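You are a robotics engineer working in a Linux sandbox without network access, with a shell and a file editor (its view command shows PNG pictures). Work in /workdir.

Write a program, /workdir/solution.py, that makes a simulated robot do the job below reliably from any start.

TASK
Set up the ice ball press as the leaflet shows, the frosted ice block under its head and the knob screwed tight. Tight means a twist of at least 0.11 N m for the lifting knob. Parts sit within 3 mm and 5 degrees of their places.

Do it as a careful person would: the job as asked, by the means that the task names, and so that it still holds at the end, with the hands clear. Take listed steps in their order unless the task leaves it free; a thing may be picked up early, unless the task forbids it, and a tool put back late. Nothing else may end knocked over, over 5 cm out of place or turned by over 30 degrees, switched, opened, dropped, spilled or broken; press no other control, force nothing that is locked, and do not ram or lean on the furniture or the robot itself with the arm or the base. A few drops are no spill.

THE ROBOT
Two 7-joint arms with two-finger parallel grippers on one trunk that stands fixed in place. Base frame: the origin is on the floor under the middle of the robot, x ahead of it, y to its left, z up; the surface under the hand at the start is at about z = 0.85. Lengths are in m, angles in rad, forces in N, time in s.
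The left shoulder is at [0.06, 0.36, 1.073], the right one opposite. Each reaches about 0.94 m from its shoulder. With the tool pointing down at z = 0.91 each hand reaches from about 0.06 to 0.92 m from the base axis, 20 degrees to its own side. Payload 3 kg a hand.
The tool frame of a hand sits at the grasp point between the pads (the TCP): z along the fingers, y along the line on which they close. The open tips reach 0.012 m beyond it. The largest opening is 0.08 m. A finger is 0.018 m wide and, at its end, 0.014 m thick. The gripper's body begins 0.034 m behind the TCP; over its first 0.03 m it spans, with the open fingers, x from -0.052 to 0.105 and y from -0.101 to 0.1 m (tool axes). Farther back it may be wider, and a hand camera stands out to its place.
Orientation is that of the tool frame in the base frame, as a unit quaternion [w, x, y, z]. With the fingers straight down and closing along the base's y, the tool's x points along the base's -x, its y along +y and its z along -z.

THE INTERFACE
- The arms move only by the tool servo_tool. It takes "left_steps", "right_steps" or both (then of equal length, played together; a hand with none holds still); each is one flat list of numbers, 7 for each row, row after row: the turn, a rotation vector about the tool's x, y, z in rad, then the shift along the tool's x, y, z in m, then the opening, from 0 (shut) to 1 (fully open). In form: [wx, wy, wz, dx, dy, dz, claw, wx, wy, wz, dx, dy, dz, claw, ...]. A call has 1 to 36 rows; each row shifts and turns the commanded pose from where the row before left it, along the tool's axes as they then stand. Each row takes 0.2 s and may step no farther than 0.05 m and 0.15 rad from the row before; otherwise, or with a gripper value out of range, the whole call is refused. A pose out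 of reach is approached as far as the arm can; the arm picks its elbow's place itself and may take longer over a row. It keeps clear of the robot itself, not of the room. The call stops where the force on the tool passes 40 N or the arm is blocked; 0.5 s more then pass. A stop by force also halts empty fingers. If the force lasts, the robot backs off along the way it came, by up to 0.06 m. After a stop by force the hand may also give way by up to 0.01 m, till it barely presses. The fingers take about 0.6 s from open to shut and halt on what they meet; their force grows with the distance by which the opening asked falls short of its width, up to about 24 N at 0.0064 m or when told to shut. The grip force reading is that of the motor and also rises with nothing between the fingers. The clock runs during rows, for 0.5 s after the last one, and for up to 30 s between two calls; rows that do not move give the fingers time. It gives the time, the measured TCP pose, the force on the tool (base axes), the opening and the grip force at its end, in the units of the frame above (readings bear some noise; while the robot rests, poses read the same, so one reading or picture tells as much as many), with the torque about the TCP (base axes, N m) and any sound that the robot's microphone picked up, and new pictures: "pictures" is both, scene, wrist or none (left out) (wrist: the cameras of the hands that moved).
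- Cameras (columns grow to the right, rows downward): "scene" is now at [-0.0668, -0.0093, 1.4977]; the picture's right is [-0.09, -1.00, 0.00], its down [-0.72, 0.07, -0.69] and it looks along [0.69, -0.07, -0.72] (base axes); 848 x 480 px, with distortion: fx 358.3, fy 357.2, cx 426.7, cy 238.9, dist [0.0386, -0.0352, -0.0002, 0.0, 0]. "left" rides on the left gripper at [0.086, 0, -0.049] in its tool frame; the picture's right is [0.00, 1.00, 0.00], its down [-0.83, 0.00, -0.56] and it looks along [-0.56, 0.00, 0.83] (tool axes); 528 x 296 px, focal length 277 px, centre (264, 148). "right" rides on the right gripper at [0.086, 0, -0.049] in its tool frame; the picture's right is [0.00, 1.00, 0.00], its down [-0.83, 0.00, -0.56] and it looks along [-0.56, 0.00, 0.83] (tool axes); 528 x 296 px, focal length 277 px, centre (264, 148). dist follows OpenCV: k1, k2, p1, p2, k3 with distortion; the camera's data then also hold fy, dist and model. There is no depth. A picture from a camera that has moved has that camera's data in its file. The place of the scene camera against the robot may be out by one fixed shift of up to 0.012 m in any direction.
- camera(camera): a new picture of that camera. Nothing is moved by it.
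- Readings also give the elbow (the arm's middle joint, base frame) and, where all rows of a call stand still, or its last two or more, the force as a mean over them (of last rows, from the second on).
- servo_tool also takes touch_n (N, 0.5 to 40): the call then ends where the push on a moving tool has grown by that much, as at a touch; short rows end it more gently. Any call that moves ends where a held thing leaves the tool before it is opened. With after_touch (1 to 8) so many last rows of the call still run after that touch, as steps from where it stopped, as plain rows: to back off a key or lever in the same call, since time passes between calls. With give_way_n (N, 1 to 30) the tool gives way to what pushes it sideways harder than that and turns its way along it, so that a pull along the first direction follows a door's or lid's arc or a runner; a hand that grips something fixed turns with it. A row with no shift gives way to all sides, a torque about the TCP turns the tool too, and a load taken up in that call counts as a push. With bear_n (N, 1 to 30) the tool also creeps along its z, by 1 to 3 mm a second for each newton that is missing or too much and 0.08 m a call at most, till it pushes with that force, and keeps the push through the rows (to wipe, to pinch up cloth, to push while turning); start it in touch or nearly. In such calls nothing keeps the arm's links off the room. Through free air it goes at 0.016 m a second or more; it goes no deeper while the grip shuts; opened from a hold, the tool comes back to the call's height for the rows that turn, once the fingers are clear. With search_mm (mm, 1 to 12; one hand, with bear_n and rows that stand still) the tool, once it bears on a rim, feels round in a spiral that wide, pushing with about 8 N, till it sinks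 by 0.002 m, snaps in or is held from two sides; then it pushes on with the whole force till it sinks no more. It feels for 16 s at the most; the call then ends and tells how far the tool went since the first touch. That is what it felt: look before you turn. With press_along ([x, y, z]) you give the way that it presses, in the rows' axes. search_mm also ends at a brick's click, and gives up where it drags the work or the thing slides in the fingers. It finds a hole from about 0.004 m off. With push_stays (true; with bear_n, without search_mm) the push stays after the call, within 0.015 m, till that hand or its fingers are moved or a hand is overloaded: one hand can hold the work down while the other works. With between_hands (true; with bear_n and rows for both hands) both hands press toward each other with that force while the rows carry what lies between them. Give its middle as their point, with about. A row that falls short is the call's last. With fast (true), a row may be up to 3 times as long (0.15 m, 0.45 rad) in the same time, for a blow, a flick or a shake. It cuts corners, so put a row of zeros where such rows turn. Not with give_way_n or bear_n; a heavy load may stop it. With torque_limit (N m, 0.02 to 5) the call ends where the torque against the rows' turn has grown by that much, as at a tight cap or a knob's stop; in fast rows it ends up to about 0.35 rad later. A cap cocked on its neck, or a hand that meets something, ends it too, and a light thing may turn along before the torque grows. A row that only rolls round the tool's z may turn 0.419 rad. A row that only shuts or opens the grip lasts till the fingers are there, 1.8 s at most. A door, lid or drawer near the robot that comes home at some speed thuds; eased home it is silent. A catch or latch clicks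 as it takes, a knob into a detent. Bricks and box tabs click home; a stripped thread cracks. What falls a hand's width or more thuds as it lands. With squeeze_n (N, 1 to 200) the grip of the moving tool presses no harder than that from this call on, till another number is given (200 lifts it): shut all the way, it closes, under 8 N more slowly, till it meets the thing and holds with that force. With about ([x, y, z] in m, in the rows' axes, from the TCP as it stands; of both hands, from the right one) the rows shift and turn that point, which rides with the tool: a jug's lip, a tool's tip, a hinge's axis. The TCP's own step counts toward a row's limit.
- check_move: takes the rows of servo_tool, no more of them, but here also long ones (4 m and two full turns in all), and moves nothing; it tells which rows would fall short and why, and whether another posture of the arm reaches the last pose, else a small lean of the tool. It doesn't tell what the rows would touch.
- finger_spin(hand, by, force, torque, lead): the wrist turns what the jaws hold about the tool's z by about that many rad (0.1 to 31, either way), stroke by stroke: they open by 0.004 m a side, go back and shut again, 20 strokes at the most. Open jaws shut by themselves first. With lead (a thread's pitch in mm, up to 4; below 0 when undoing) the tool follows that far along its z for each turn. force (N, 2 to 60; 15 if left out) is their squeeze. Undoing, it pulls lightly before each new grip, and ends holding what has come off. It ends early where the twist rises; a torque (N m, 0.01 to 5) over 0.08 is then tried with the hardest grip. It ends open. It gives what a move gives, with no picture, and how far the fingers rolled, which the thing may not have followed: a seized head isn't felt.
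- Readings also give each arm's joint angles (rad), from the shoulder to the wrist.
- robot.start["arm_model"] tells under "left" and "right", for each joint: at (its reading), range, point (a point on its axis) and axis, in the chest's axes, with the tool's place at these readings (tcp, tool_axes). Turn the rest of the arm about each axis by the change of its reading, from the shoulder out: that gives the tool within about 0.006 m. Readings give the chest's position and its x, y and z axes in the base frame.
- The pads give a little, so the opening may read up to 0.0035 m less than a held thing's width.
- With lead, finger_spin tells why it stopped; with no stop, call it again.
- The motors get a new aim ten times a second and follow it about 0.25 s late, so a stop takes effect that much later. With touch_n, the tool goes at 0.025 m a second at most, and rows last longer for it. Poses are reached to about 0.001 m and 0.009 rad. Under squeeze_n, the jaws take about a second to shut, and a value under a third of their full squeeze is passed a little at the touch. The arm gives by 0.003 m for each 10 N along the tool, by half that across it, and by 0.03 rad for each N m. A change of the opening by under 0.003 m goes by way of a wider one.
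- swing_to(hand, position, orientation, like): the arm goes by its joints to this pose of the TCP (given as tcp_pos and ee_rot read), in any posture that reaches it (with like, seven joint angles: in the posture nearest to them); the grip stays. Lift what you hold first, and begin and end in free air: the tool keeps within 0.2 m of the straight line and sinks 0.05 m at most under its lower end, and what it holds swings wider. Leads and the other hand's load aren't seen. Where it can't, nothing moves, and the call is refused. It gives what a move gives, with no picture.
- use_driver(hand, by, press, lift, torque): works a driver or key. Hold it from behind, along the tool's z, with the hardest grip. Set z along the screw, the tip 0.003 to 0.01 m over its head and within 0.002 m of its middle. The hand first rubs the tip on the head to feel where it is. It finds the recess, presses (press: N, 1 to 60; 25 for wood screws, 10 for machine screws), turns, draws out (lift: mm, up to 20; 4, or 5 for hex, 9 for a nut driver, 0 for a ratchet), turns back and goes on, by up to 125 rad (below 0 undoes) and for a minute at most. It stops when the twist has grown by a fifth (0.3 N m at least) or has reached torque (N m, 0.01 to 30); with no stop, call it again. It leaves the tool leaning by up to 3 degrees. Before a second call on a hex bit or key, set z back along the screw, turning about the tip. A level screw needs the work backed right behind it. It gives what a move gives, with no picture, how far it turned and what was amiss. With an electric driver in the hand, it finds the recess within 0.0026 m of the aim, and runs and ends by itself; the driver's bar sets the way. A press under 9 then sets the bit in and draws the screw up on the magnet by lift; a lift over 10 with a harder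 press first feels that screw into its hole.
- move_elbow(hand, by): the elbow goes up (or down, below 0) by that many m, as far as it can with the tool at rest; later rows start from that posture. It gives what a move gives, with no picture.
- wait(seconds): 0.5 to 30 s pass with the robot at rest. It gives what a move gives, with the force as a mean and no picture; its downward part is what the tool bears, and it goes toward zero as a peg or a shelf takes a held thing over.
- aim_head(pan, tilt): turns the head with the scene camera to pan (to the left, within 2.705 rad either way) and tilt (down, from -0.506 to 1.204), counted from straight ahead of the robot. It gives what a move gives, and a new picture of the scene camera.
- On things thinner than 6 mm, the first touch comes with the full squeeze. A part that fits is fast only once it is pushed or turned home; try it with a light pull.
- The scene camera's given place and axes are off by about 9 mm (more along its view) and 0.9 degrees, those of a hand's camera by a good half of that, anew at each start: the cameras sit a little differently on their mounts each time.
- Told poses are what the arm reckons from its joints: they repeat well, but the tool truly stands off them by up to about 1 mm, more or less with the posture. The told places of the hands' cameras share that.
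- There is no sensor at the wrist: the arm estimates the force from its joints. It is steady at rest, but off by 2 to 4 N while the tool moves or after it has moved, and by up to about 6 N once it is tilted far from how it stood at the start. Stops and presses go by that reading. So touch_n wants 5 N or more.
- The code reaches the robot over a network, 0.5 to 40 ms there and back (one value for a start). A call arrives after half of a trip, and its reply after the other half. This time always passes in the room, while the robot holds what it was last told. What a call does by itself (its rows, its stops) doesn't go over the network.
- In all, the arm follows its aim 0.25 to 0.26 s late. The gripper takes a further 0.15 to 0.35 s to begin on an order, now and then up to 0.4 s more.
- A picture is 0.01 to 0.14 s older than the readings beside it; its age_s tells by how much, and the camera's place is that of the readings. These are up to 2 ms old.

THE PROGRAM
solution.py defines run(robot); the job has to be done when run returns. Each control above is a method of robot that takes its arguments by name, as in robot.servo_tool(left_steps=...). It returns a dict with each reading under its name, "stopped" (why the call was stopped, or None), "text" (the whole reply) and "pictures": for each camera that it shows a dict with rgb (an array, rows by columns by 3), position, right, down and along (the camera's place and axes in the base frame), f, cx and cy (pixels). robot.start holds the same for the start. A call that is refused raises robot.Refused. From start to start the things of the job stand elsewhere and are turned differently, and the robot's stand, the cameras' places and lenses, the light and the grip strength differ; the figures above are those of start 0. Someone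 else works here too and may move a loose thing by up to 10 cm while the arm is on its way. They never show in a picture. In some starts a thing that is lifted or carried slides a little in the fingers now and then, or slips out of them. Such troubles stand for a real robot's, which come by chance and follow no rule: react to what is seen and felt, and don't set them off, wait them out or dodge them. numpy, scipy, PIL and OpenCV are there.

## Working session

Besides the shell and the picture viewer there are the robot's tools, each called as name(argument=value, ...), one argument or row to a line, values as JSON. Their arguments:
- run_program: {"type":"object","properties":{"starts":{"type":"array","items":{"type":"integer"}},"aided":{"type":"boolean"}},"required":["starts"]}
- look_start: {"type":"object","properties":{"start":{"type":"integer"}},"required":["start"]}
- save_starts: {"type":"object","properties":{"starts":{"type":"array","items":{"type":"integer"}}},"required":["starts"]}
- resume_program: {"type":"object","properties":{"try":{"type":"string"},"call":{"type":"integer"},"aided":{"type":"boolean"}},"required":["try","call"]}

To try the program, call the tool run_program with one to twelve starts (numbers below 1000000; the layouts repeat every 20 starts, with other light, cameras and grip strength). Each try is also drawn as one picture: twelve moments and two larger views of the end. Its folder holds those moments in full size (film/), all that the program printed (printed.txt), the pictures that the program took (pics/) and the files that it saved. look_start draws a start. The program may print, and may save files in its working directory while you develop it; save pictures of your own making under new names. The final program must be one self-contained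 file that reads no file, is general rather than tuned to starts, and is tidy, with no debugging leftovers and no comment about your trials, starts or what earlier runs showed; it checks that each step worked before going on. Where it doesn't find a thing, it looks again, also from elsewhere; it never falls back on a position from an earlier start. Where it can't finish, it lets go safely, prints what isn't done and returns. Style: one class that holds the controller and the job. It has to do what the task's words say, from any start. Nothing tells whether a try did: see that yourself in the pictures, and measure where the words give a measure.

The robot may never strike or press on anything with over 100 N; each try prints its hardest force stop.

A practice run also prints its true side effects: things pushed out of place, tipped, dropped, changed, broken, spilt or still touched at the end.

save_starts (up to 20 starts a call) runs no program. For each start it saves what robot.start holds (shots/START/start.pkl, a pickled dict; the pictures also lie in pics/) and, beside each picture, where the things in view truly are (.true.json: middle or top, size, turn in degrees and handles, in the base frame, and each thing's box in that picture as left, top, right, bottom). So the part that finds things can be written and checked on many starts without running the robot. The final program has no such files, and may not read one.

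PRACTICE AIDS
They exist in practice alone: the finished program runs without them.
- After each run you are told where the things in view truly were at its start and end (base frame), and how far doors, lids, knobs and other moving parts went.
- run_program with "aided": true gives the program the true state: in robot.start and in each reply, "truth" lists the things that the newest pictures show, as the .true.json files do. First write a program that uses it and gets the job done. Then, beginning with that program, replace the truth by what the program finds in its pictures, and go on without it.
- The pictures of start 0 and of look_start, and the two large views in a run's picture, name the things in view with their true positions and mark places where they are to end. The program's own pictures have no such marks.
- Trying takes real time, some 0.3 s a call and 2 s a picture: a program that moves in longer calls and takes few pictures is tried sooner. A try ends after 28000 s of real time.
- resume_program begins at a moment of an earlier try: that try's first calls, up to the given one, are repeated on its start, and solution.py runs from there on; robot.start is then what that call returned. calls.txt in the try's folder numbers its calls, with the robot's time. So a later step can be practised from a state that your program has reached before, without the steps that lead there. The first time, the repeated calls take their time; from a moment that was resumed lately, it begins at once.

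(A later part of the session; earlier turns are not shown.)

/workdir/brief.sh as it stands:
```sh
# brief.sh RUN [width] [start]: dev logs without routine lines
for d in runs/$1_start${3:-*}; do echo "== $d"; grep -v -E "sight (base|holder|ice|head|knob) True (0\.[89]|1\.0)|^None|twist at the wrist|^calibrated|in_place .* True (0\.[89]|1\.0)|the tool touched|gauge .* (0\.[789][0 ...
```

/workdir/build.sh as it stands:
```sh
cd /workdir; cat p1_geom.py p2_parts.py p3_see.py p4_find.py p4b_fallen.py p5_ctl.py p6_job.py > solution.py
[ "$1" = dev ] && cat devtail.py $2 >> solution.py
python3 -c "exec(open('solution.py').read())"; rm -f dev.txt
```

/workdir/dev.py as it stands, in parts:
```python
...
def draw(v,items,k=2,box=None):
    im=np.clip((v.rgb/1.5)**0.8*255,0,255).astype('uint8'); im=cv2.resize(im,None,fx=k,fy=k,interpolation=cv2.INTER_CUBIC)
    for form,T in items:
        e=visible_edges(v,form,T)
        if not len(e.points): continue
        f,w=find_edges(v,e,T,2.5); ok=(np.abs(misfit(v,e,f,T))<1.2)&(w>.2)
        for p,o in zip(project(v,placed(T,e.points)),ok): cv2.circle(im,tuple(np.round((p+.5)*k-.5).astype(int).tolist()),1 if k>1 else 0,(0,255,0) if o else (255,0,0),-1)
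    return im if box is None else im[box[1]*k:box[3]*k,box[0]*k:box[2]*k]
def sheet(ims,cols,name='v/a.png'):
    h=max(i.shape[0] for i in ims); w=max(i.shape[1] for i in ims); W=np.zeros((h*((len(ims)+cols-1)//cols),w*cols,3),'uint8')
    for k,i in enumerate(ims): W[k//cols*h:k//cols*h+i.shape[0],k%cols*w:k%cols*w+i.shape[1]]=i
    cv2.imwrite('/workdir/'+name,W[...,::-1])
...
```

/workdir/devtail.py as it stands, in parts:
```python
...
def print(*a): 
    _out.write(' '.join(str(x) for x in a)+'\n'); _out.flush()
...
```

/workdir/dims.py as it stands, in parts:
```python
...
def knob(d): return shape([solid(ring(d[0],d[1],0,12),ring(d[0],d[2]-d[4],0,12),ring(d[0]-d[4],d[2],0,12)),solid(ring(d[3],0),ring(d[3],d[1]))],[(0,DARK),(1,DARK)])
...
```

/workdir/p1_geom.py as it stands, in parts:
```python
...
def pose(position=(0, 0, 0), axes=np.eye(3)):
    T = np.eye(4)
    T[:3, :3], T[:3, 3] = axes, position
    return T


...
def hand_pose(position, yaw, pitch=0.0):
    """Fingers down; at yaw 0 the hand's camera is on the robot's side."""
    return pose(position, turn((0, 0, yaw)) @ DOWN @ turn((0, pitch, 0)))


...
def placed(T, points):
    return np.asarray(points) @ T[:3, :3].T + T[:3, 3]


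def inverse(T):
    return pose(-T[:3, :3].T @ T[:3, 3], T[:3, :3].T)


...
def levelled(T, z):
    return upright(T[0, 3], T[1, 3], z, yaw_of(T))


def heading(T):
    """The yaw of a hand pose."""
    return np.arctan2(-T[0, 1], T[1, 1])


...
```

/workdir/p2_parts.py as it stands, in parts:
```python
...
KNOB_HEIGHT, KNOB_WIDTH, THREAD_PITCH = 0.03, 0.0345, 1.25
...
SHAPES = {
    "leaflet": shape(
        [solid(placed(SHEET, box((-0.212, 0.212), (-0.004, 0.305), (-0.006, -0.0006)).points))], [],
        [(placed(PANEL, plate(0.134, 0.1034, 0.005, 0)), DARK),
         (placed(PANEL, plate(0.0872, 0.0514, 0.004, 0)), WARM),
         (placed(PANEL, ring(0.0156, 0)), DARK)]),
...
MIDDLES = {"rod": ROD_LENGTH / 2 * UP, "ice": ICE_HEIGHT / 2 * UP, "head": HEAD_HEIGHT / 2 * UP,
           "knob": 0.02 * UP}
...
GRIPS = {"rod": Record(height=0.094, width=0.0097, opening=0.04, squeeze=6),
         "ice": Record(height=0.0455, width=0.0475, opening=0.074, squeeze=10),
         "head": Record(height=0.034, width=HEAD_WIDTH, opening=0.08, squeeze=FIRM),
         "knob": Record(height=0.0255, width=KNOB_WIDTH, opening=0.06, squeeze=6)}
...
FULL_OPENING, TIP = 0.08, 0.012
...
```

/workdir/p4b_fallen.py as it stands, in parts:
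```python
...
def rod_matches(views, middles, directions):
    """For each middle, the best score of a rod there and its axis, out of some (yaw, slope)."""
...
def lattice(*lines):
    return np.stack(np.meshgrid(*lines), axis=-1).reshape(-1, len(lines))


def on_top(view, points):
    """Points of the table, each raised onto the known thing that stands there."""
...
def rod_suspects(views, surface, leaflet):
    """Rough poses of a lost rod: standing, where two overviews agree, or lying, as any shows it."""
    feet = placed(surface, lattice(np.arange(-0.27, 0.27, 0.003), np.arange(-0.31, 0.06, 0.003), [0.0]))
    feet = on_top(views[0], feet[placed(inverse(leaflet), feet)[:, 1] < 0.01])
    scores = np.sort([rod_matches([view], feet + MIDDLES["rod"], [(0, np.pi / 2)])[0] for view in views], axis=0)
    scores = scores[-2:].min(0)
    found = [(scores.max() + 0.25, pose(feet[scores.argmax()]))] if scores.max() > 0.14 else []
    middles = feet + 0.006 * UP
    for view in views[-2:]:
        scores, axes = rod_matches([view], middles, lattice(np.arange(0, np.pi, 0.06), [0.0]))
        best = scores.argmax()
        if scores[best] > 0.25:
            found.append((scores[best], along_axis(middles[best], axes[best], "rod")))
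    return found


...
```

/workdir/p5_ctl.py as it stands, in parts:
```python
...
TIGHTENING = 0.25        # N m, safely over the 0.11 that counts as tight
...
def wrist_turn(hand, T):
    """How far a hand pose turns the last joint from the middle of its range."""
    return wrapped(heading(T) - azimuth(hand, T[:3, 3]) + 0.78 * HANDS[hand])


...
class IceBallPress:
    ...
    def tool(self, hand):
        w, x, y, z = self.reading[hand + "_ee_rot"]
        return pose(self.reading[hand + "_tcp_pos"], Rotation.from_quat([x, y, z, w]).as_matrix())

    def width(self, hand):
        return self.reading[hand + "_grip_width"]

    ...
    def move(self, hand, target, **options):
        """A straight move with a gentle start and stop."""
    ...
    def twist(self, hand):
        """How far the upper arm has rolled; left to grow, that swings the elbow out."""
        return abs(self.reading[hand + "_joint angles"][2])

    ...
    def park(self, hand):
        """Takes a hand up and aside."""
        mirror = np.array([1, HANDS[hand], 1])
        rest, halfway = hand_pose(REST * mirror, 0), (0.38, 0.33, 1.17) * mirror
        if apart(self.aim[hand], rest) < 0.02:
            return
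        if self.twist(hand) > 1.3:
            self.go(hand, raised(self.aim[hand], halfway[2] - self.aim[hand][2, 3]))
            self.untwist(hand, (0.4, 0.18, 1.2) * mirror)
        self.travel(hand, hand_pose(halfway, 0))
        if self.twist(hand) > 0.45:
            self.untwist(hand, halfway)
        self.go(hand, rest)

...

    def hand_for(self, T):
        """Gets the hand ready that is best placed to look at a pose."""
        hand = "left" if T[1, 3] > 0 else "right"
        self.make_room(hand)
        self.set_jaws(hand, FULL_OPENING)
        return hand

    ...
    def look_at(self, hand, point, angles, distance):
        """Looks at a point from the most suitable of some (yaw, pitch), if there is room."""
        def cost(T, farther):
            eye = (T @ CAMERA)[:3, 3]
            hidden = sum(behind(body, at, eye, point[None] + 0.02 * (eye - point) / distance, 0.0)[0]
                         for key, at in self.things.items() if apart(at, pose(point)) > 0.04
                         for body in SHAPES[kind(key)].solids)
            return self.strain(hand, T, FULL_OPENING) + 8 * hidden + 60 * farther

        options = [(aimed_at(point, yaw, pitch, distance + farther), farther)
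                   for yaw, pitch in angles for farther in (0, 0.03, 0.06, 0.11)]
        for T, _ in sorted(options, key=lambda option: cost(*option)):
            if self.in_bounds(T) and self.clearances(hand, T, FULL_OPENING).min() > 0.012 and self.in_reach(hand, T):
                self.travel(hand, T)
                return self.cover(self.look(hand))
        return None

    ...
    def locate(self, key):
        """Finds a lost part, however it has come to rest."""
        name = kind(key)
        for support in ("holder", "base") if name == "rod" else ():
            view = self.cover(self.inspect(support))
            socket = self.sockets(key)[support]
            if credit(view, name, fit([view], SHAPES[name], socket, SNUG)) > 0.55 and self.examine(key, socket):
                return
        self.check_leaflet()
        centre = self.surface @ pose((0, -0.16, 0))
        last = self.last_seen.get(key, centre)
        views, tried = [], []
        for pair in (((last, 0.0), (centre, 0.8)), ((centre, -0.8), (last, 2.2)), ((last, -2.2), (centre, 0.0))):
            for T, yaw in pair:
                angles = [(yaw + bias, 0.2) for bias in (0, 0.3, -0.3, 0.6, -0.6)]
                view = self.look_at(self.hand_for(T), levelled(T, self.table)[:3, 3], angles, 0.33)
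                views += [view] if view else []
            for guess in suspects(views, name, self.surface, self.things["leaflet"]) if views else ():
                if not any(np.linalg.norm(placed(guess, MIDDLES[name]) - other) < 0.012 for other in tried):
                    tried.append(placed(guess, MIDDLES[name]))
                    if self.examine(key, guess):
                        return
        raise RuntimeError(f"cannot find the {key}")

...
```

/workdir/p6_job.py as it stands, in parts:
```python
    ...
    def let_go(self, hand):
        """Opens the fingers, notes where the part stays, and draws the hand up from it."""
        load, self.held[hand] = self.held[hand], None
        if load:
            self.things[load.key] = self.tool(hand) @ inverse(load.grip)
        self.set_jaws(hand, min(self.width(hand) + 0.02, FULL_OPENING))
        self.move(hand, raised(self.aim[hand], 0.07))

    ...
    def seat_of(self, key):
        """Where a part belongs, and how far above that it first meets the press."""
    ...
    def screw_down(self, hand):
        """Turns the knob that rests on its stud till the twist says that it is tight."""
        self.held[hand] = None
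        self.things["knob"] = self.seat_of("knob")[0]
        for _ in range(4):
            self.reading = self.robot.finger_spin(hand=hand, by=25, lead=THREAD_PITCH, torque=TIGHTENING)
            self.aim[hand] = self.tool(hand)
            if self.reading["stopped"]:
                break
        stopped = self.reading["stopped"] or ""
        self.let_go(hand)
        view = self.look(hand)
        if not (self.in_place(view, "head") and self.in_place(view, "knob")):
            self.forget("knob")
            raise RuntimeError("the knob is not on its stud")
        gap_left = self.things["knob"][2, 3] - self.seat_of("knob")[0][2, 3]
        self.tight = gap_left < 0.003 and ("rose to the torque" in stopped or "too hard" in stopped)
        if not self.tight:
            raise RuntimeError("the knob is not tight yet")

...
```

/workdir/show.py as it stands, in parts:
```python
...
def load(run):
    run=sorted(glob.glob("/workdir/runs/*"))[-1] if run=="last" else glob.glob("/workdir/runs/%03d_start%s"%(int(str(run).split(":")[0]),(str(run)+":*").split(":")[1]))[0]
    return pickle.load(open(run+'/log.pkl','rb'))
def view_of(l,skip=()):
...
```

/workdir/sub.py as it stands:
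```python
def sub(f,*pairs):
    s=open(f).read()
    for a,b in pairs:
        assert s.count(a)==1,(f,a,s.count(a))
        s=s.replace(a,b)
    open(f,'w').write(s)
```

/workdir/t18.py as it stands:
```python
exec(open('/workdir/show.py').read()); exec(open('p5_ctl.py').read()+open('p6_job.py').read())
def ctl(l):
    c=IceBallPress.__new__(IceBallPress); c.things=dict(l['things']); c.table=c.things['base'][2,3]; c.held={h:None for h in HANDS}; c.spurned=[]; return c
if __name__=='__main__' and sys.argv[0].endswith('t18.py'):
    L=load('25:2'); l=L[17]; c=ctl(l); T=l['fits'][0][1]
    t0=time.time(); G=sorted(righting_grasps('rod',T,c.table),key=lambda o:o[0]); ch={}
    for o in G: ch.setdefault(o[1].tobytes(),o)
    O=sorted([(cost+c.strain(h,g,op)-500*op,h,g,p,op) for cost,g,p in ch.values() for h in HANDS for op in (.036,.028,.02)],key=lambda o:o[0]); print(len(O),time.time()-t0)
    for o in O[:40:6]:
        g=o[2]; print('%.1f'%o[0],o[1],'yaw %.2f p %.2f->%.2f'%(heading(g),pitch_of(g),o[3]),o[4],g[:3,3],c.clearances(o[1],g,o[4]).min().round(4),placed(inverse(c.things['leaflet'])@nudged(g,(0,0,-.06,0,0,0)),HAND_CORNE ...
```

```bash
cd /workdir && cat > t26.py <<'E'
exec(open('/workdir/t18.py').read())
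L=load('35:41'); ims=[]
for i in (22,23,28,29):
    l=L[i]; v=view_of(l); leaf=l['things']['leaflet']; surface=levelled(leaf,.85)
    feet = placed(surface, lattice(np.arange(-0.27, 0.27, 0.003), np.arange(-0.31, 0.06, 0.003), [0.0]))
    feet = on_top(v, feet[placed(inverse(leaf), feet)[:, 1] < 0.01])
    s=rod_matches([v], feet + MIDDLES["rod"], [(0, np.pi / 2)])[0]
    near=np.linalg.norm(feet[:,:2]-(.621,.154),axis=1)<.006
    print(i,'best %.2f'%s.max(),feet[s.argmax()].round(3),'true %.2f'%s[near].max())
    ims.append(draw(v,[(SHAPES['rod'],pose((.621,.154,.862)))],1).copy())
sheet(ims,2)
E
python3 t26.py
```

```text
22 best 0.44 [0.625 0.156 0.861] true 0.44
23 best 0.19 [0.454 0.188 0.85 ] true 0.06
28 best 0.51 [0.658 0.177 0.85 ] true 0.26
29 best 0.36 [0.58  0.177 0.85 ] true 0.27
```

View /workdir/v/a.png

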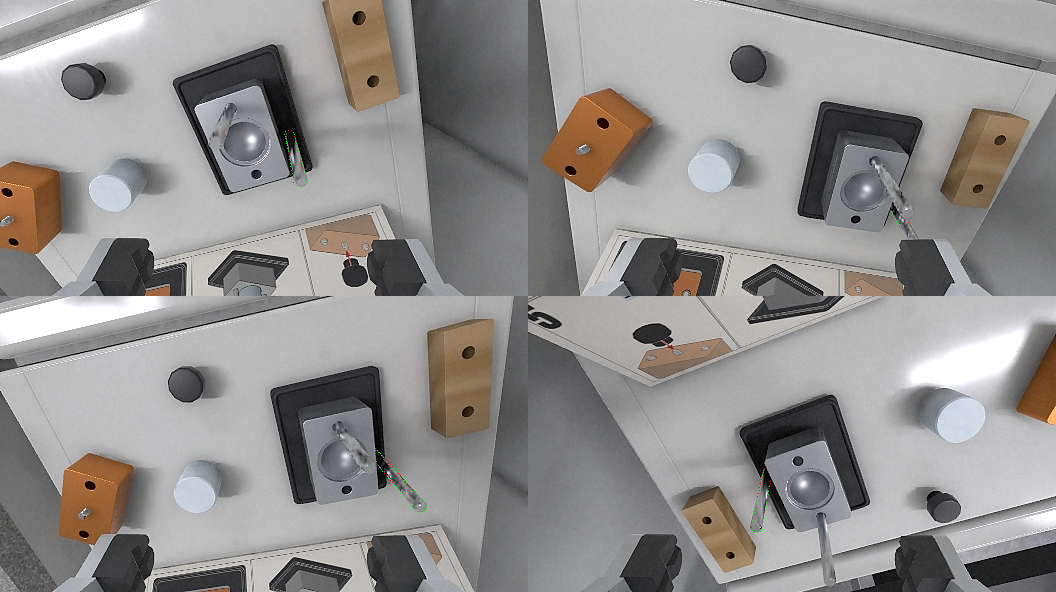

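```bash
cd /workdir && python3 - <<'E'
from sub import sub
sub('p4b_fallen.py',
('''    """Rough poses of a lost rod: standing, where two overviews agree, or lying, as any shows it."""''','''    """Rough poses of a lost rod, standing or lying. Where two overviews agree, less is asked of them."""'''),
('''    scores = scores[-2:].min(0)
    found = [(scores.max() + 0.25, pose(feet[scores.argmax()]))] if scores.max() > 0.14 else []
''','''    found = [(merits.max(), pose(feet[merits.argmax()]))
             for merits in (scores[-2:].min(0) + 0.25, scores[-1]) if merits.max() > 0.39]
'''))
sub('p5_ctl.py',
('if self.twist(hand) > 1.3:','if self.twist(hand) > 1.0:'),
('''    def hand_for(self, T):
        """Gets the hand ready that is best placed to look at a pose."""
        hand = "left" if T[1, 3] > 0 else "right"
''','''    def hand_for(self, T, yaw=0.0):
        """Gets the hand ready that is best placed to look at a pose, or that turns best to a yaw."""
        hand = "left" if (-yaw or T[1, 3]) > 0 else "right"
'''),
('''                   for yaw, pitch in angles for farther in (0, 0.03, 0.06, 0.11)]
''','''                   for yaw, pitch in angles for farther in (0, 0.03, 0.06, 0.11)]
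        options = [option for option in options if abs(wrist_turn(hand, option[0])) < 2.0]
'''),
('view = self.look_at(self.hand_for(T), levelled(T, self.table)[:3, 3], angles, 0.33)','view = self.look_at(self.hand_for(T, yaw), levelled(T, self.table)[:3, 3], angles, 0.33)'))
E
python3 show.py 35:30 "[30,31]" 1; sed -n '172,182p' runs/035_start30/calls.txt; python3 - <<'E'
exec(open('show.py').read())
L=load('35:30')
for i in (30,31): print(L[i]['read']['right_tcp_pos'],L[i]['read']['right_grip_width'],L[i]['read']['right_joint angles'],[(t['centre'],t['yaw']) for t in L[i]['truth'] if 'knob' in t['name']])
E
```

```text
172 239.6 s servo_tool
173 240.5 s servo_tool
174 241.2 s servo_tool
175 242.8 s servo_tool
176 313.8 s finger_spin
177 381.6 s finger_spin
178 427.9 s finger_spin
179 429.3 s servo_tool
180 430.4 s servo_tool
181 431.4 s wait
182 431.4 s camera
[0.6482, 0.0692, 1.0494] 0.0348 [0.325, 0.653, 0.45, 1.239, -0.281, 1.311, -0.707] [([0.648, 0.069, 1.032], 97.0)]
[0.6474, 0.069, 1.099] 0.02 [0.384, 0.588, 0.353, 1.199, -0.173, 1.346, -0.728] [([0.65, 0.071, 1.001], -180.0)]
```

View /workdir/v/a.png

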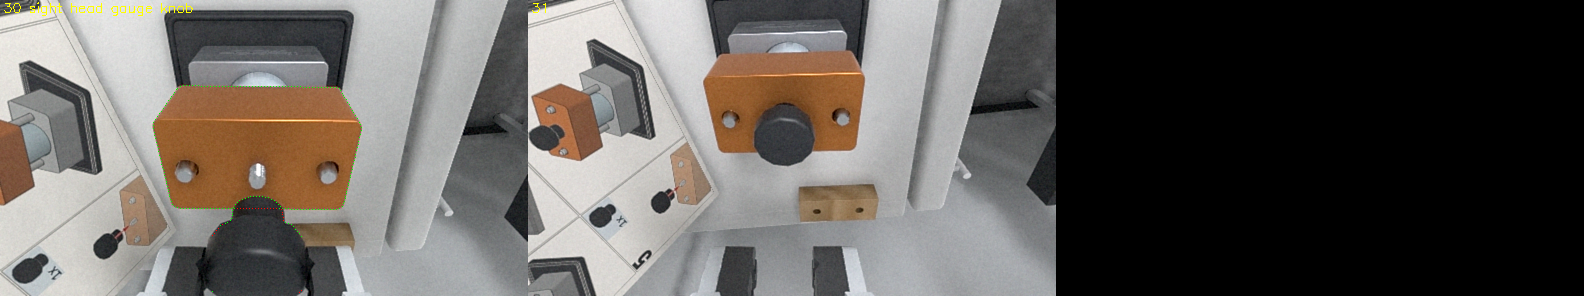

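```bash
cd /workdir && cat > t27.py <<'E'
exec(open('/workdir/show.py').read())
for d in sorted(glob.glob('runs/02[378]_*')+glob.glob('runs/03[45]_*')):
    L=pickle.load(open(d+'/log.pkl','rb')); calls=[l.split() for l in open(d+'/calls.txt') if l[0].isdigit()]
    spins=[int(c[0]) for c in calls if c[-1]=='finger_spin']
    if not spins: continue
    out=[]
    for n in spins:
        if n+1 in spins: continue
        l=next(l for l in L if l['call']>n); k=[t['centre'] for t in l['truth'] if 'knob' in t['name']]
        cnt=sum(n-4<=m<=n for m in spins); dur=float(calls[n-1][1])-float(calls[n-cnt-1][1])
        if k: out.append('%s n=%d %ds %s reach %.2f'%(l['hand'][0],cnt,dur,((l['tool'][:3,3]-k[0]-(0,0,.07+.0105))*1000).round(1),np.hypot(k[0][0]-.06,k[0][1]-.36*(1 if l['hand']=='left' else -1))))
    print(d[5:8],d[14:],' | '.join(out))
E
python3 t27.py
```

```text
023 13 r n=3 168s [-1.   0.1  0.8] reach 0.55
023 7 l n=3 167s [-1.1  0.8  1.8] reach 0.53
023 8 r n=3 173s [ 0.  -1.1 -1.7] reach 0.62
027 20 r n=3 173s [-2.  -1.4  7.5] reach 0.59
027 21 r n=3 176s [0.6 0.2 4.5] reach 0.72
027 22 r n=3 175s [-0.6 -1.5  2.8] reach 0.68
027 23 l n=3 176s [-1.1 -0.8  3.3] reach 0.54
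028 24 l n=3 165s [ 0.4  0.7 -0.2] reach 0.65
028 25 r n=3 176s [ 0.3 -0.4  0.2] reach 0.55
028 26 l n=3 171s [-0.5  0.7  0.9] reach 0.64
028 27 r n=3 172s [-1.3  0.1  4.2] reach 0.63
034 34 l n=3 171s [0.3 1.3 3.8] reach 0.58 | r n=1 13s [-0.3 -0.3 -0.3] reach 0.49
034 35 r n=3 170s [-1.1 -0.4  0.1] reach 0.56
034 36 r n=3 171s [-0.9  1.1  0.4] reach 0.68
034 37 r n=3 167s [ 0.  -0.3  2.7] reach 0.62
034 39 r n=3 169s [-0.4 -0.2  3.9] reach 0.65
035 30 r n=3 185s [-2.6 -2.  17.5] reach 0.73 | l n=1 18s [ 0.7 -0.2 -0.6] reach 0.66
035 31 r n=3 172s [-0.8  0.   0.9] reach 0.54
035 32 r n=3 171s [-0.2  0.1 -0.9] reach 0.65
035 40 r n=3 176s [-0.9 -0.3  0. ] reach 0.59
035 41 r n=3 172s [-0.2 -0.8  0.2] reach 0.72
035 42 r n=3 172s [ 0.2  0.4 -0.3] reach 0.68
```

```bash
cd /workdir && python3 - <<'E'
from sub import sub
sub('p6_job.py',
('''        self.things["knob"] = self.seat_of("knob")[0]
        for _ in range(4):
            self.reading = self.robot.finger_spin(hand=hand, by=25, lead=THREAD_PITCH, torque=TIGHTENING)
            self.aim[hand] = self.tool(hand)
            if self.reading["stopped"]:
                break
        stopped = self.reading["stopped"] or ""
        self.let_go(hand)
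''','''        seat = self.things["knob"] = self.seat_of("knob")[0]
        round_knob = (*self.tool(hand)[:2, 3], seat[2, 3] + GRIPS["knob"].height + 0.001)
        for _ in range(6):
            self.reading = self.robot.finger_spin(hand=hand, by=18, lead=THREAD_PITCH, torque=TIGHTENING)
            self.aim[hand], self.opening[hand] = self.tool(hand), min(self.width(hand), FULL_OPENING)
            stopped = self.reading["stopped"] or ""
            if stopped:
                break
            # Stroke by stroke the hand creeps off the knob.
            self.move(hand, hand_pose(round_knob, heading(self.aim[hand])), touch_n=7)
        self.let_go(hand)
'''),
('''gap_left = self.things["knob"][2, 3] - self.seat_of("knob")[0][2, 3]''','''gap_left = self.things["knob"][2, 3] - seat[2, 3]'''))
E
sh build.sh dev
```

```text
(no output)
```

run_program(
  starts=[43,44,45,46,47,48],
  aided=true,
)

```text
start 43: the program ran to its end; ended at 834 s after 638 calls; force stops 0; side effects: none; picture: runs/037_start43/film.png
truly, at the start (base frame, m): ice press base middle [0.51, 0.069, 0.878], turned -121.0 degrees; guide rod middle [0.422, 0.272, 0.913], turned -87.0 degrees; guide rod middle [0.482, 0.275, 0.913], turned -87.0 degrees; frosted ice block middle [0.491, -0.116, 0.872], turned 16.0 degrees; press head middle [0.343, 0.023, 0.876], turned 61.0 degrees; lifting knob middle [0.547, 0.236, 0.865], turned -102.0 degrees; rod holder middle [0.452, 0.273, 0.865], turned -87.0 degrees; kettle lid middle [0.659, -0.415, 1.125], turned to -0.0 degrees (shut 0.0, open 82.0); mug middle [0.398, -0.35, 0.957], turned -120.0 degrees; leaflet middle [0.731, 0.049, 0.983], turned -86.0 degrees; kettle middle [0.658, -0.443, 1.024], turned -90.0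 degrees; kettle base middle [0.658, -0.412, 0.921], turned -90.0 degrees; kettle switch middle [0.562, -0.467, 0.948], turned to 0.0 degrees (shut 0.0, open 14.0)
truly, at the end (base frame, m): ice press base middle [0.51, 0.069, 0.878], turned -121.0 degrees; guide rod middle [0.491, 0.038, 0.937], turned -106.0 degrees; guide rod middle [0.485, 0.277, 0.913], turned -99.0 degrees; frosted ice block middle [0.491, -0.116, 0.872], turned 16.0 degrees; press head middle [0.343, 0.023, 0.876], turned 61.0 degrees; lifting knob middle [0.547, 0.236, 0.865], turned -102.0 degrees; mug middle [0.398, -0.35, 0.957], turned -120.0 degrees; rod holder middle [0.453, 0.272, 0.865], turned -87.0 degrees; kettle lid middle [0.659, -0.415, 1.125], turned to -0.0 degrees (shut 0.0, open 82.0); kettle switch middle [0.562, -0.467, 0.948], turned to 0.0 degrees (shut 0.0, open 14.0); mug middle [0.438, -0.65, 0.957], turned -70.0 degrees; kettle middle [0.658, -0.443, 1.024], turned -90.0 degrees
truly, parts that move: kettle lid turns from 0 (shut) to 82 (open) degrees: -0 at the start, -0 to -0 on the way, -0 at the end; kettle switch turns from 0 (shut) to 14 (open) degrees: 0 at the start, 0 to 0 on the way, 0 at the end

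start 44: the program ran to its end; ended at 208 s after 152 calls; force stops 0; side effects: none; picture: runs/037_start44/film.png
truly, at the start (base frame, m): ice press base middle [0.55, -0.07, 0.878], turned -90.0 degrees; guide rod middle [0.53, 0.137, 0.913], turned -72.0 degrees; guide rod middle [0.587, 0.155, 0.913], turned -72.0 degrees; frosted ice block middle [0.538, 0.046, 0.872], turned -92.0 degrees; press head middle [0.421, -0.09, 0.876], turned 27.0 degrees; lifting knob middle [0.456, 0.072, 0.865], turned 15.0 degrees; rod holder middle [0.559, 0.146, 0.865], turned -72.0 degrees; mug middle [0.448, -0.5, 0.957], turned -120.0 degrees; kettle lid middle [0.709, -0.565, 1.125], turned to -0.0 degrees (shut 0.0, open 82.0); leaflet middle [0.799, -0.07, 0.983], turned -90.0 degrees; kettle middle [0.708, -0.593, 1.024], turned -90.0 degrees; kettle switch middle [0.612, -0.617, 0.948], turned to 0.0 degrees (shut 0.0, open 14.0); kettle base middle [0.708, -0.562, 0.921], turned -90.0 degrees
truly, at the end (base frame, m): ice press base middle [0.55, -0.07, 0.878], turned -90.0 degrees; guide rod middle [0.55, -0.105, 0.937], turned -60.0 degrees; guide rod middle [0.55, -0.034, 0.937], turned -60.0 degrees; frosted ice block middle [0.603, 0.049, 0.872], turned -92.0 degrees; press head middle [0.421, -0.09, 0.876], turned 27.0 degrees; lifting knob middle [0.456, 0.072, 0.865], turned 15.0 degrees; mug middle [0.448, -0.5, 0.957], turned -120.0 degrees
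truly, parts that move: kettle lid turns from 0 (shut) to 82 (open) degrees: -0 at the start, -0 to -0 on the way, -0 at the end; kettle switch turns from 0 (shut) to 14 (open) degrees: 0 at the start, 0 to 0 on the way, 0 at the end

start 45: the program ran to its end; ended at 433 s after 204 calls; force stops 0; side effects: none; picture: runs/037_start45/film.png
truly, at the start (base frame, m): ice press base middle [0.464, 0.013, 0.878], turned 90.0 degrees; guide rod middle [0.482, 0.162, 0.913], turned -59.0 degrees; guide rod middle [0.533, 0.193, 0.913], turned -59.0 degrees; frosted ice block middle [0.606, -0.077, 0.872], turned -178.0 degrees; press head middle [0.559, -0.199, 0.876], turned -122.0 degrees; lifting knob middle [0.45, -0.196, 0.865], turned 138.0 degrees; mug middle [0.448, -0.45, 0.957], turned -120.0 degrees; kettle lid middle [0.709, -0.515, 1.125], turned to -0.0 degrees (shut 0.0, open 82.0); rod holder middle [0.507, 0.177, 0.865], turned -59.0 degrees; kettle middle [0.708, -0.543, 1.024], turned -90.0 degrees; kettle base middle [0.708, -0.512, 0.921], turned -90.0 degrees; kettle switch middle [0.612, -0.567, 0.948], turned to 0.0 degrees (shut 0.0, open 14.0); leaflet middle [0.778, 0.016, 0.983], turned -83.0 degrees
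truly, at the end (base frame, m): ice press base middle [0.464, 0.013, 0.878], turned 90.0 degrees; guide rod middle [0.464, -0.023, 0.937], turned -38.0 degrees; guide rod middle [0.464, 0.049, 0.937], turned -40.0 degrees; frosted ice block middle [0.465, 0.013, 0.925], turned -103.0 degrees; press head middle [0.464, 0.012, 0.97], turned -91.0 degrees; lifting knob middle [0.464, 0.012, 1.001], turned 103.0 degrees; mug middle [0.448, -0.45, 0.957], turned -120.0 degrees; rod holder middle [0.507, 0.177, 0.865], turned -59.0 degrees
truly, parts that move: kettle lid turns from 0 (shut) to 82 (open) degrees: -0 at the start, -0 to -0 on the way, -0 at the end; kettle switch turns from 0 (shut) to 14 (open) degrees: 0 at the start, 0 to 0 on the way, 0 at the end

start 46: the program ran to its end; ended at 494 s after 242 calls; force stops 0; side effects: none; picture: runs/037_start46/film.png
truly, at the start (base frame, m): ice press base middle [0.518, -0.084, 0.878], turned -22.0 degrees; guide rod middle [0.596, 0.159, 0.913], turned -87.0 degrees; guide rod middle [0.656, 0.162, 0.913], turned -87.0 degrees; frosted ice block middle [0.462, 0.12, 0.872], turned -97.0 degrees; press head middle [0.535, -0.265, 0.876], turned 152.0 degrees; lifting knob middle [0.569, 0.058, 0.865], turned -119.0 degrees; mug middle [0.448, -0.5, 0.957], turned -120.0 degrees; kettle lid middle [0.709, -0.565, 1.125], turned to -0.0 degrees (shut 0.0, open 82.0); rod holder middle [0.626, 0.16, 0.865], turned -87.0 degrees; kettle middle [0.708, -0.593, 1.024], turned -90.0 degrees; kettle switch middle [0.612, -0.617, 0.948], turned to 0.0 degrees (shut 0.0, open 14.0); kettle base middle [0.708, -0.562, 0.921], turned -90.0 degrees; leaflet middle [0.769, -0.103, 0.983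], turned -85.0 degrees
truly, at the end (base frame, m): ice press base middle [0.518, -0.084, 0.878], turned -22.0 degrees; guide rod middle [0.551, -0.097, 0.937], turned 170.0 degrees; guide rod middle [0.484, -0.071, 0.937], turned 170.0 degrees; frosted ice block middle [0.517, -0.083, 0.925], turned -104.0 degrees; press head middle [0.517, -0.084, 0.97], turned 158.0 degrees; lifting knob middle [0.517, -0.084, 1.001], turned 114.0 degrees; mug middle [0.448, -0.5, 0.957], turned -120.0 degrees
truly, parts that move: kettle lid turns from 0 (shut) to 82 (open) degrees: -0 at the start, -0 to -0 on the way, -0 at the end; kettle switch turns from 0 (shut) to 14 (open) degrees: 0 at the start, 0 to 0 on the way, 0 at the end

start 47: the program ran to its end; ended at 450 s after 203 calls; force stops 0; side effects: none; picture: runs/037_start47/film.png
truly, at the start (base frame, m): ice press base middle [0.514, 0.076, 0.878], turned 148.0 degrees; guide rod middle [0.478, 0.246, 0.913], turned -96.0 degrees; guide rod middle [0.538, 0.239, 0.913], turned -96.0 degrees; frosted ice block middle [0.402, 0.224, 0.872], turned 168.0 degrees; press head middle [0.512, -0.16, 0.876], turned -118.0 degrees; lifting knob middle [0.582, -0.059, 0.865], turned 142.0 degrees; kettle lid middle [0.659, -0.465, 1.125], turned to -0.0 degrees (shut 0.0, open 82.0); rod holder middle [0.508, 0.243, 0.865], turned -96.0 degrees; kettle middle [0.658, -0.493, 1.024], turned -90.0 degrees; kettle base middle [0.658, -0.462, 0.921], turned -90.0 degrees; mug middle [0.398, -0.4, 0.957], turned -120.0 degrees; leaflet middle [0.749, 0.03, 0.983], turned -90.0 degrees; kettle switch middle [0.562, -0.517, 0.948], turned to 0.0 degrees (shut 0.0, open 14.0)
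truly, at the end (base frame, m): ice press base middle [0.514, 0.076, 0.878], turned 148.0 degrees; guide rod middle [0.483, 0.096, 0.937], turned 159.0 degrees; guide rod middle [0.544, 0.057, 0.937], turned 158.0 degrees; frosted ice block middle [0.513, 0.077, 0.925], turned 150.0 degrees; press head middle [0.514, 0.076, 0.97], turned 146.0 degrees; lifting knob middle [0.514, 0.076, 1.001], turned -139.0 degrees; mug middle [0.398, -0.4, 0.957], turned -120.0 degrees; kettle lid middle [0.659, -0.465, 1.125], turned to -0.0 degrees (shut 0.0, open 82.0); kettle switch middle [0.562, -0.517, 0.948], turned to 0.0 degrees (shut 0.0, open 14.0); rod holder middle [0.508, 0.242, 0.865], turned -96.0 degrees; mug middle [0.438, -0.7, 0.957], turned -70.0 degrees
truly, parts that move: kettle lid turns from 0 (shut) to 82 (open) degrees: -0 at the start, -0 to -0 on the way, -0 at the end; kettle switch turns from 0 (shut) to 14 (open) degrees: 0 at the start, 0 to 0 on the way, 0 at the end

start 48: the program ran to its end; ended at 456 s after 213 calls; force stops 0; side effects: none; picture: runs/037_start48/film.png
truly, at the start (base frame, m): ice press base middle [0.567, 0.002, 0.878], turned -177.0 degrees; guide rod middle [0.466, 0.221, 0.913], turned -92.0 degrees; guide rod middle [0.526, 0.218, 0.913], turned -92.0 degrees; frosted ice block middle [0.494, 0.143, 0.872], turned -50.0 degrees; press head middle [0.409, 0.007, 0.876], turned 127.0 degrees; lifting knob middle [0.511, -0.109, 0.865], turned 26.0 degrees; mug middle [0.448, -0.35, 0.957], turned -120.0 degrees; rod holder middle [0.496, 0.219, 0.865], turned -92.0 degrees; kettle lid middle [0.709, -0.415, 1.125], turned to -0.0 degrees (shut 0.0, open 82.0); leaflet middle [0.796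, 0.06, 0.983], turned -90.0 degrees; kettle switch middle [0.611, -0.467, 0.948], turned to 0.0 degrees (shut 0.0, open 14.0); kettle middle [0.708, -0.443, 1.024], turned -90.0 degrees; kettle base middle [0.708, -0.412, 0.921], turned -90.0 degrees
truly, at the end (base frame, m): ice press base middle [0.567, 0.002, 0.878], turned -177.0 degrees; guide rod middle [0.603, 0.004, 0.937], turned -166.0 degrees; guide rod middle [0.53, 0.0, 0.937], turned -165.0 degrees; frosted ice block middle [0.566, 0.003, 0.925], turned 12.0 degrees; press head middle [0.566, 0.002, 0.97], turned -177.0 degrees; lifting knob middle [0.566, 0.002, 1.001], turned 50.0 degrees; mug middle [0.448, -0.35, 0.957], turned -120.0 degrees; rod holder middle [0.496, 0.22, 0.865], turned -92.0 degrees; mug middle [0.488, -0.65, 0.957], turned -70.0 degrees; kettle switch middle [0.611, -0.467, 0.948], turned to 0.0 degrees (shut 0.0, open 14.0); kettle lid middle [0.709, -0.415, 1.125], turned to -0.0 degrees (shut 0.0, open 82.0)
truly, parts that move: kettle lid turns from 0 (shut) to 82 (open) degrees: -0 at the start, -0 to -0 on the way, -0 at the end; kettle switch turns from 0 (shut) to 14 (open) degrees: 0 at the start, 0 to 0 on the way, 0 at the end
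```

```bash
cd /workdir; sh brief.sh 037 200 '4[34]' 70 | grep -v -E "height -?0\.[0-9]$|sight leaflet True|swing_to"; sh brief.sh 037 200 '4[5-8]' 70 | grep -v -E "height -?0\.[0-9]$|sight leaflet True|swing_to"; sed -i "s/glob.glob('runs\/02\[378\]_\*')+glob.glob('runs\/03\[45\]_\*')/glob.glob('runs\/037_*')/" t27.py; python3 t27.py
```

```text
== runs/037_start43
Trouble: the rod 2 slipped out of the fingers
#25 examine rod guess [356.0, 135.6, 855.8] -> False truth [([0.491, 0.038, 0.937], 0), ([0.485, 0.277, 0.913], 5)]
#29 examine rod guess [486.2, 281.1, 934.8] -> False truth [([0.491, 0.038, 0.937], 0), ([0.485, 0.277, 0.913], 5)]
#31 examine rod guess [348.1, -111.8, 855.8] -> False truth [([0.491, 0.038, 0.937], 0), ([0.485, 0.277, 0.913], 5)]
#35 examine rod guess [351.6, 153.3, 855.8] -> False truth [([0.491, 0.038, 0.937], 0), ([0.485, 0.277, 0.913], 5)]
Trouble: cannot find the rod 2
#39 examine rod guess [481.5, 273.7, 912.8] -> err [2.2, 2.5, 21.8] 0.0 tilt 0.0/5 truth [([0.491, 0.038, 0.937], 0), ([0.485, 0.277, 0.913], 5)]
#40 l sight rod 2 False 0.46 err [2.2, 2.5, 21.8] 0.0 tilt 0.0/5
Trouble: the rod 2 is not where it was
#48 examine rod guess [355.6, 141.6, 855.8] -> False truth [([0.491, 0.038, 0.937], 0), ([0.485, 0.277, 0.913], 5)]
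#52 examine rod guess [483.0, 283.8, 934.8] -> False truth [([0.491, 0.038, 0.937], 0), ([0.485, 0.277, 0.913], 5)]
#54 examine rod guess [351.0, 162.3, 855.8] -> False truth [([0.491, 0.038, 0.937], 0), ([0.485, 0.277, 0.913], 5)]
#56 examine rod guess [351.6, -117.5, 855.8] -> False truth [([0.491, 0.038, 0.937], 0), ([0.485, 0.277, 0.913], 5)]
#60 examine rod guess [486.9, 272.1, 934.8] -> False truth [([0.491, 0.038, 0.937], 0), ([0.485, 0.277, 0.913], 5)]
#62 examine rod guess [350.6, -105.6, 855.8] -> False truth [([0.491, 0.038, 0.937], 0), ([0.485, 0.277, 0.913], 5)]
#64 examine rod guess [334.6, 218.2, 855.8] -> False truth [([0.491, 0.038, 0.937], 0), ([0.485, 0.277, 0.913], 5)]
Trouble: cannot find the rod 2
#72 examine rod guess [355.6, 141.6, 855.8] -> False truth [([0.491, 0.038, 0.937], 0), ([0.485, 0.277, 0.913], 5)]
#76 examine rod guess [483.0, 283.8, 934.8] -> False truth [([0.491, 0.038, 0.937], 0), ([0.485, 0.277, 0.913], 5)]
#78 examine rod guess [351.1, -111.5, 855.8] -> False truth [([0.491, 0.038, 0.937], 0), ([0.485, 0.277, 0.913], 5)]
#80 examine rod guess [352.1, 186.4, 855.8] -> False truth [([0.491, 0.038, 0.937], 0), ([0.485, 0.277, 0.913], 5)]
#84 examine rod guess [350.0, -135.7, 855.8] -> False truth [([0.491, 0.038, 0.937], 0), ([0.485, 0.277, 0.913], 5)]
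Trouble: cannot find the rod 2
#88 examine rod guess [481.7, 273.7, 912.8] -> False truth [([0.491, 0.038, 0.937], 0), ([0.485, 0.277, 0.913], 5)]
#94 examine rod guess [352.1, 225.5, 904.8] -> False truth [([0.491, 0.038, 0.937], 0), ([0.485, 0.277, 0.913], 5)]
#96 examine rod guess [355.6, 141.6, 855.8] -> False truth [([0.491, 0.038, 0.937], 0), ([0.485, 0.277, 0.913], 5)]
#100 examine rod guess [347.9, -108.8, 855.8] -> False truth [([0.491, 0.038, 0.937], 0), ([0.485, 0.277, 0.913], 5)]
#104 examine rod guess [349.5, -51.5, 904.8] -> False truth [([0.491, 0.038, 0.937], 0), ([0.485, 0.277, 0.913], 5)]
#106 examine rod guess [351.6, 153.3, 855.8] -> False truth [([0.491, 0.038, 0.937], 0), ([0.485, 0.277, 0.913], 5)]
Trouble: cannot find the rod 2
Not done: the rod 2 is not in place; the ice is not in place; the head is not in place; the knob is not in place; the knob is not tight
== runs/037_start44
#19 in_place rod 2 True 0.79
Trouble: the left hand met something on its way down
  [111 servo_tool t=152.6] ['the left forearm leant on something, up to 17 N', 'stopped in row 2 (left hand): the arm was blocked; the commanded pose is now the measured one']
Trouble: the left hand did not get through (stopped in row 2 (left hand): the arm was blocked; the commanded pose is now the measured one)
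  [112 servo_tool t=153.5] ['the left forearm leant on something, up to 11 N']
  [113 servo_tool t=154.4] ['the left forearm leant on something, up to 11 N']
  [114 servo_tool t=155.2] ['the left forearm leant on something, up to 11 N']
  [115 servo_tool t=157.0] ['the left forearm leant on something, up to 43 N', 'stopped in row 3 (left hand): the arm was blocked; the commanded pose is now the measured one']
Trouble: the left hand did not get through (stopped in row 3 (left hand): the arm was blocked; the commanded pose is now the measured one)
#21 in_place rod 2 True 0.67
#21 in_place ice False 0.35
  [128 servo_tool t=174.1] ['the left forearm leant on something, up to 28 N', 'stopped in row 5 (left hand): the arm was blocked; the commanded pose is now the measured one']
Trouble: the left hand did not get through (stopped in row 5 (left hand): the arm was blocked; the commanded pose is now the measured one)
  [129 servo_tool t=175.2] ['the left forearm leant on something, up to 11 N']
  [130 servo_tool t=176.2] ['the left forearm leant on something, up to 9 N']
  [131 servo_tool t=177.4] ['the left forearm leant on something, up to 17 N']
#22 in_place rod 2 True 0.77
#22 in_place ice False 0.47
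  [141 servo_tool t=191.7] ['the left forearm leant on something, up to 14 N', 'stopped in row 5 (left hand): the arm was blocked; the commanded pose is now the measured one']
Trouble: the left hand did not get through (stopped in row 5 (left hand): the arm was blocked; the commanded pose is now the measured one)
#23 in_place rod 2 True 0.66
#23 in_place ice False 0.52
Not done: the ice is not in place; the head is not in place; the knob is not in place; the knob is not tight
== runs/037_start45
knob height 7.4
The press is set up and the knob is tight.
== runs/037_start46
  [115 servo_tool t=159.6] ['the left forearm leant on something, up to 25 N', 'stopped in row 3 (left hand): the arm was blocked; the commanded pose is now the measured one']
Trouble: the left hand did not get through (stopped in row 3 (left hand): the arm was blocked; the commanded pose is now the measured one)
  [116 servo_tool t=161.4] ['the left forearm leant on something, up to 17 N']
  [117 servo_tool t=162.3] ['the left forearm leant on something, up to 10 N']
  [118 servo_tool t=163.2] ['the left forearm leant on something, up to 13 N']
  [119 servo_tool t=164.1] ['the left forearm leant on something, up to 20 N', 'stopped in row 3 (left hand): the arm was blocked; the commanded pose is now the measured one']
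Trouble: the left hand did not get through (stopped in row 3 (left hand): the arm was blocked; the commanded pose is now the measured one)
  [120 servo_tool t=165.1] ['the left forearm leant on something, up to 8 N']
  [121 servo_tool t=166.0] ['the left forearm leant on something, up to 8 N']
  [122 servo_tool t=166.8] ['the left forearm leant on something, up to 9 N']
  [123 servo_tool t=168.7] ['the left forearm leant on something, up to 35 N', 'stopped in row 3 (left hand): the arm was blocked; the commanded pose is now the measured one']
Trouble: the left hand did not get through (stopped in row 3 (left hand): the arm was blocked; the commanded pose is now the measured one)
#21 in_place ice False 0.33
#28 r gauge head 0.63 err [0.7, -0.4, 0.5] 0.3 tilt 0.6/0 true in tool [1.2, -0.0, 7.5] tilt 0
knob height 7.6
The press is set up and the knob is tight.
== runs/037_start47
#22 l gauge ice 0.66 err [1.0, -0.4, 0.6] 0.0 tilt 0.3/0 true in tool [0.2, -0.1, 24.3] tilt 0
knob height 7.5
The press is set up and the knob is tight.
== runs/037_start48
knob height 7.6
The press is set up and the knob is tight.
037 45 r n=1 63s [-0.6  0.1  0.1] reach 0.55 | r n=2 64s [-0.6  0.1  0.1] reach 0.55 | r n=3 101s [-0.6  0.1  0.1] reach 0.55
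037 46 l n=1 67s [0.6 0.5 0.1] reach 0.64 | l n=2 66s [0.6 0.5 0.1] reach 0.64 | l n=3 104s [0.6 0.5 0.1] reach 0.64
037 47 r n=1 65s [0.4 0.  1. ] reach 0.63 | r n=2 66s [0.4 0.  1. ] reach 0.63 | r n=3 105s [0.4 0.  1. ] reach 0.63
037 48 r n=1 66s [-0.1  0.2  1.4] reach 0.62 | r n=2 66s [-0.1  0.2  1.4] reach 0.62 | r n=3 103s [-0.1  0.2  1.4] reach 0.62
```

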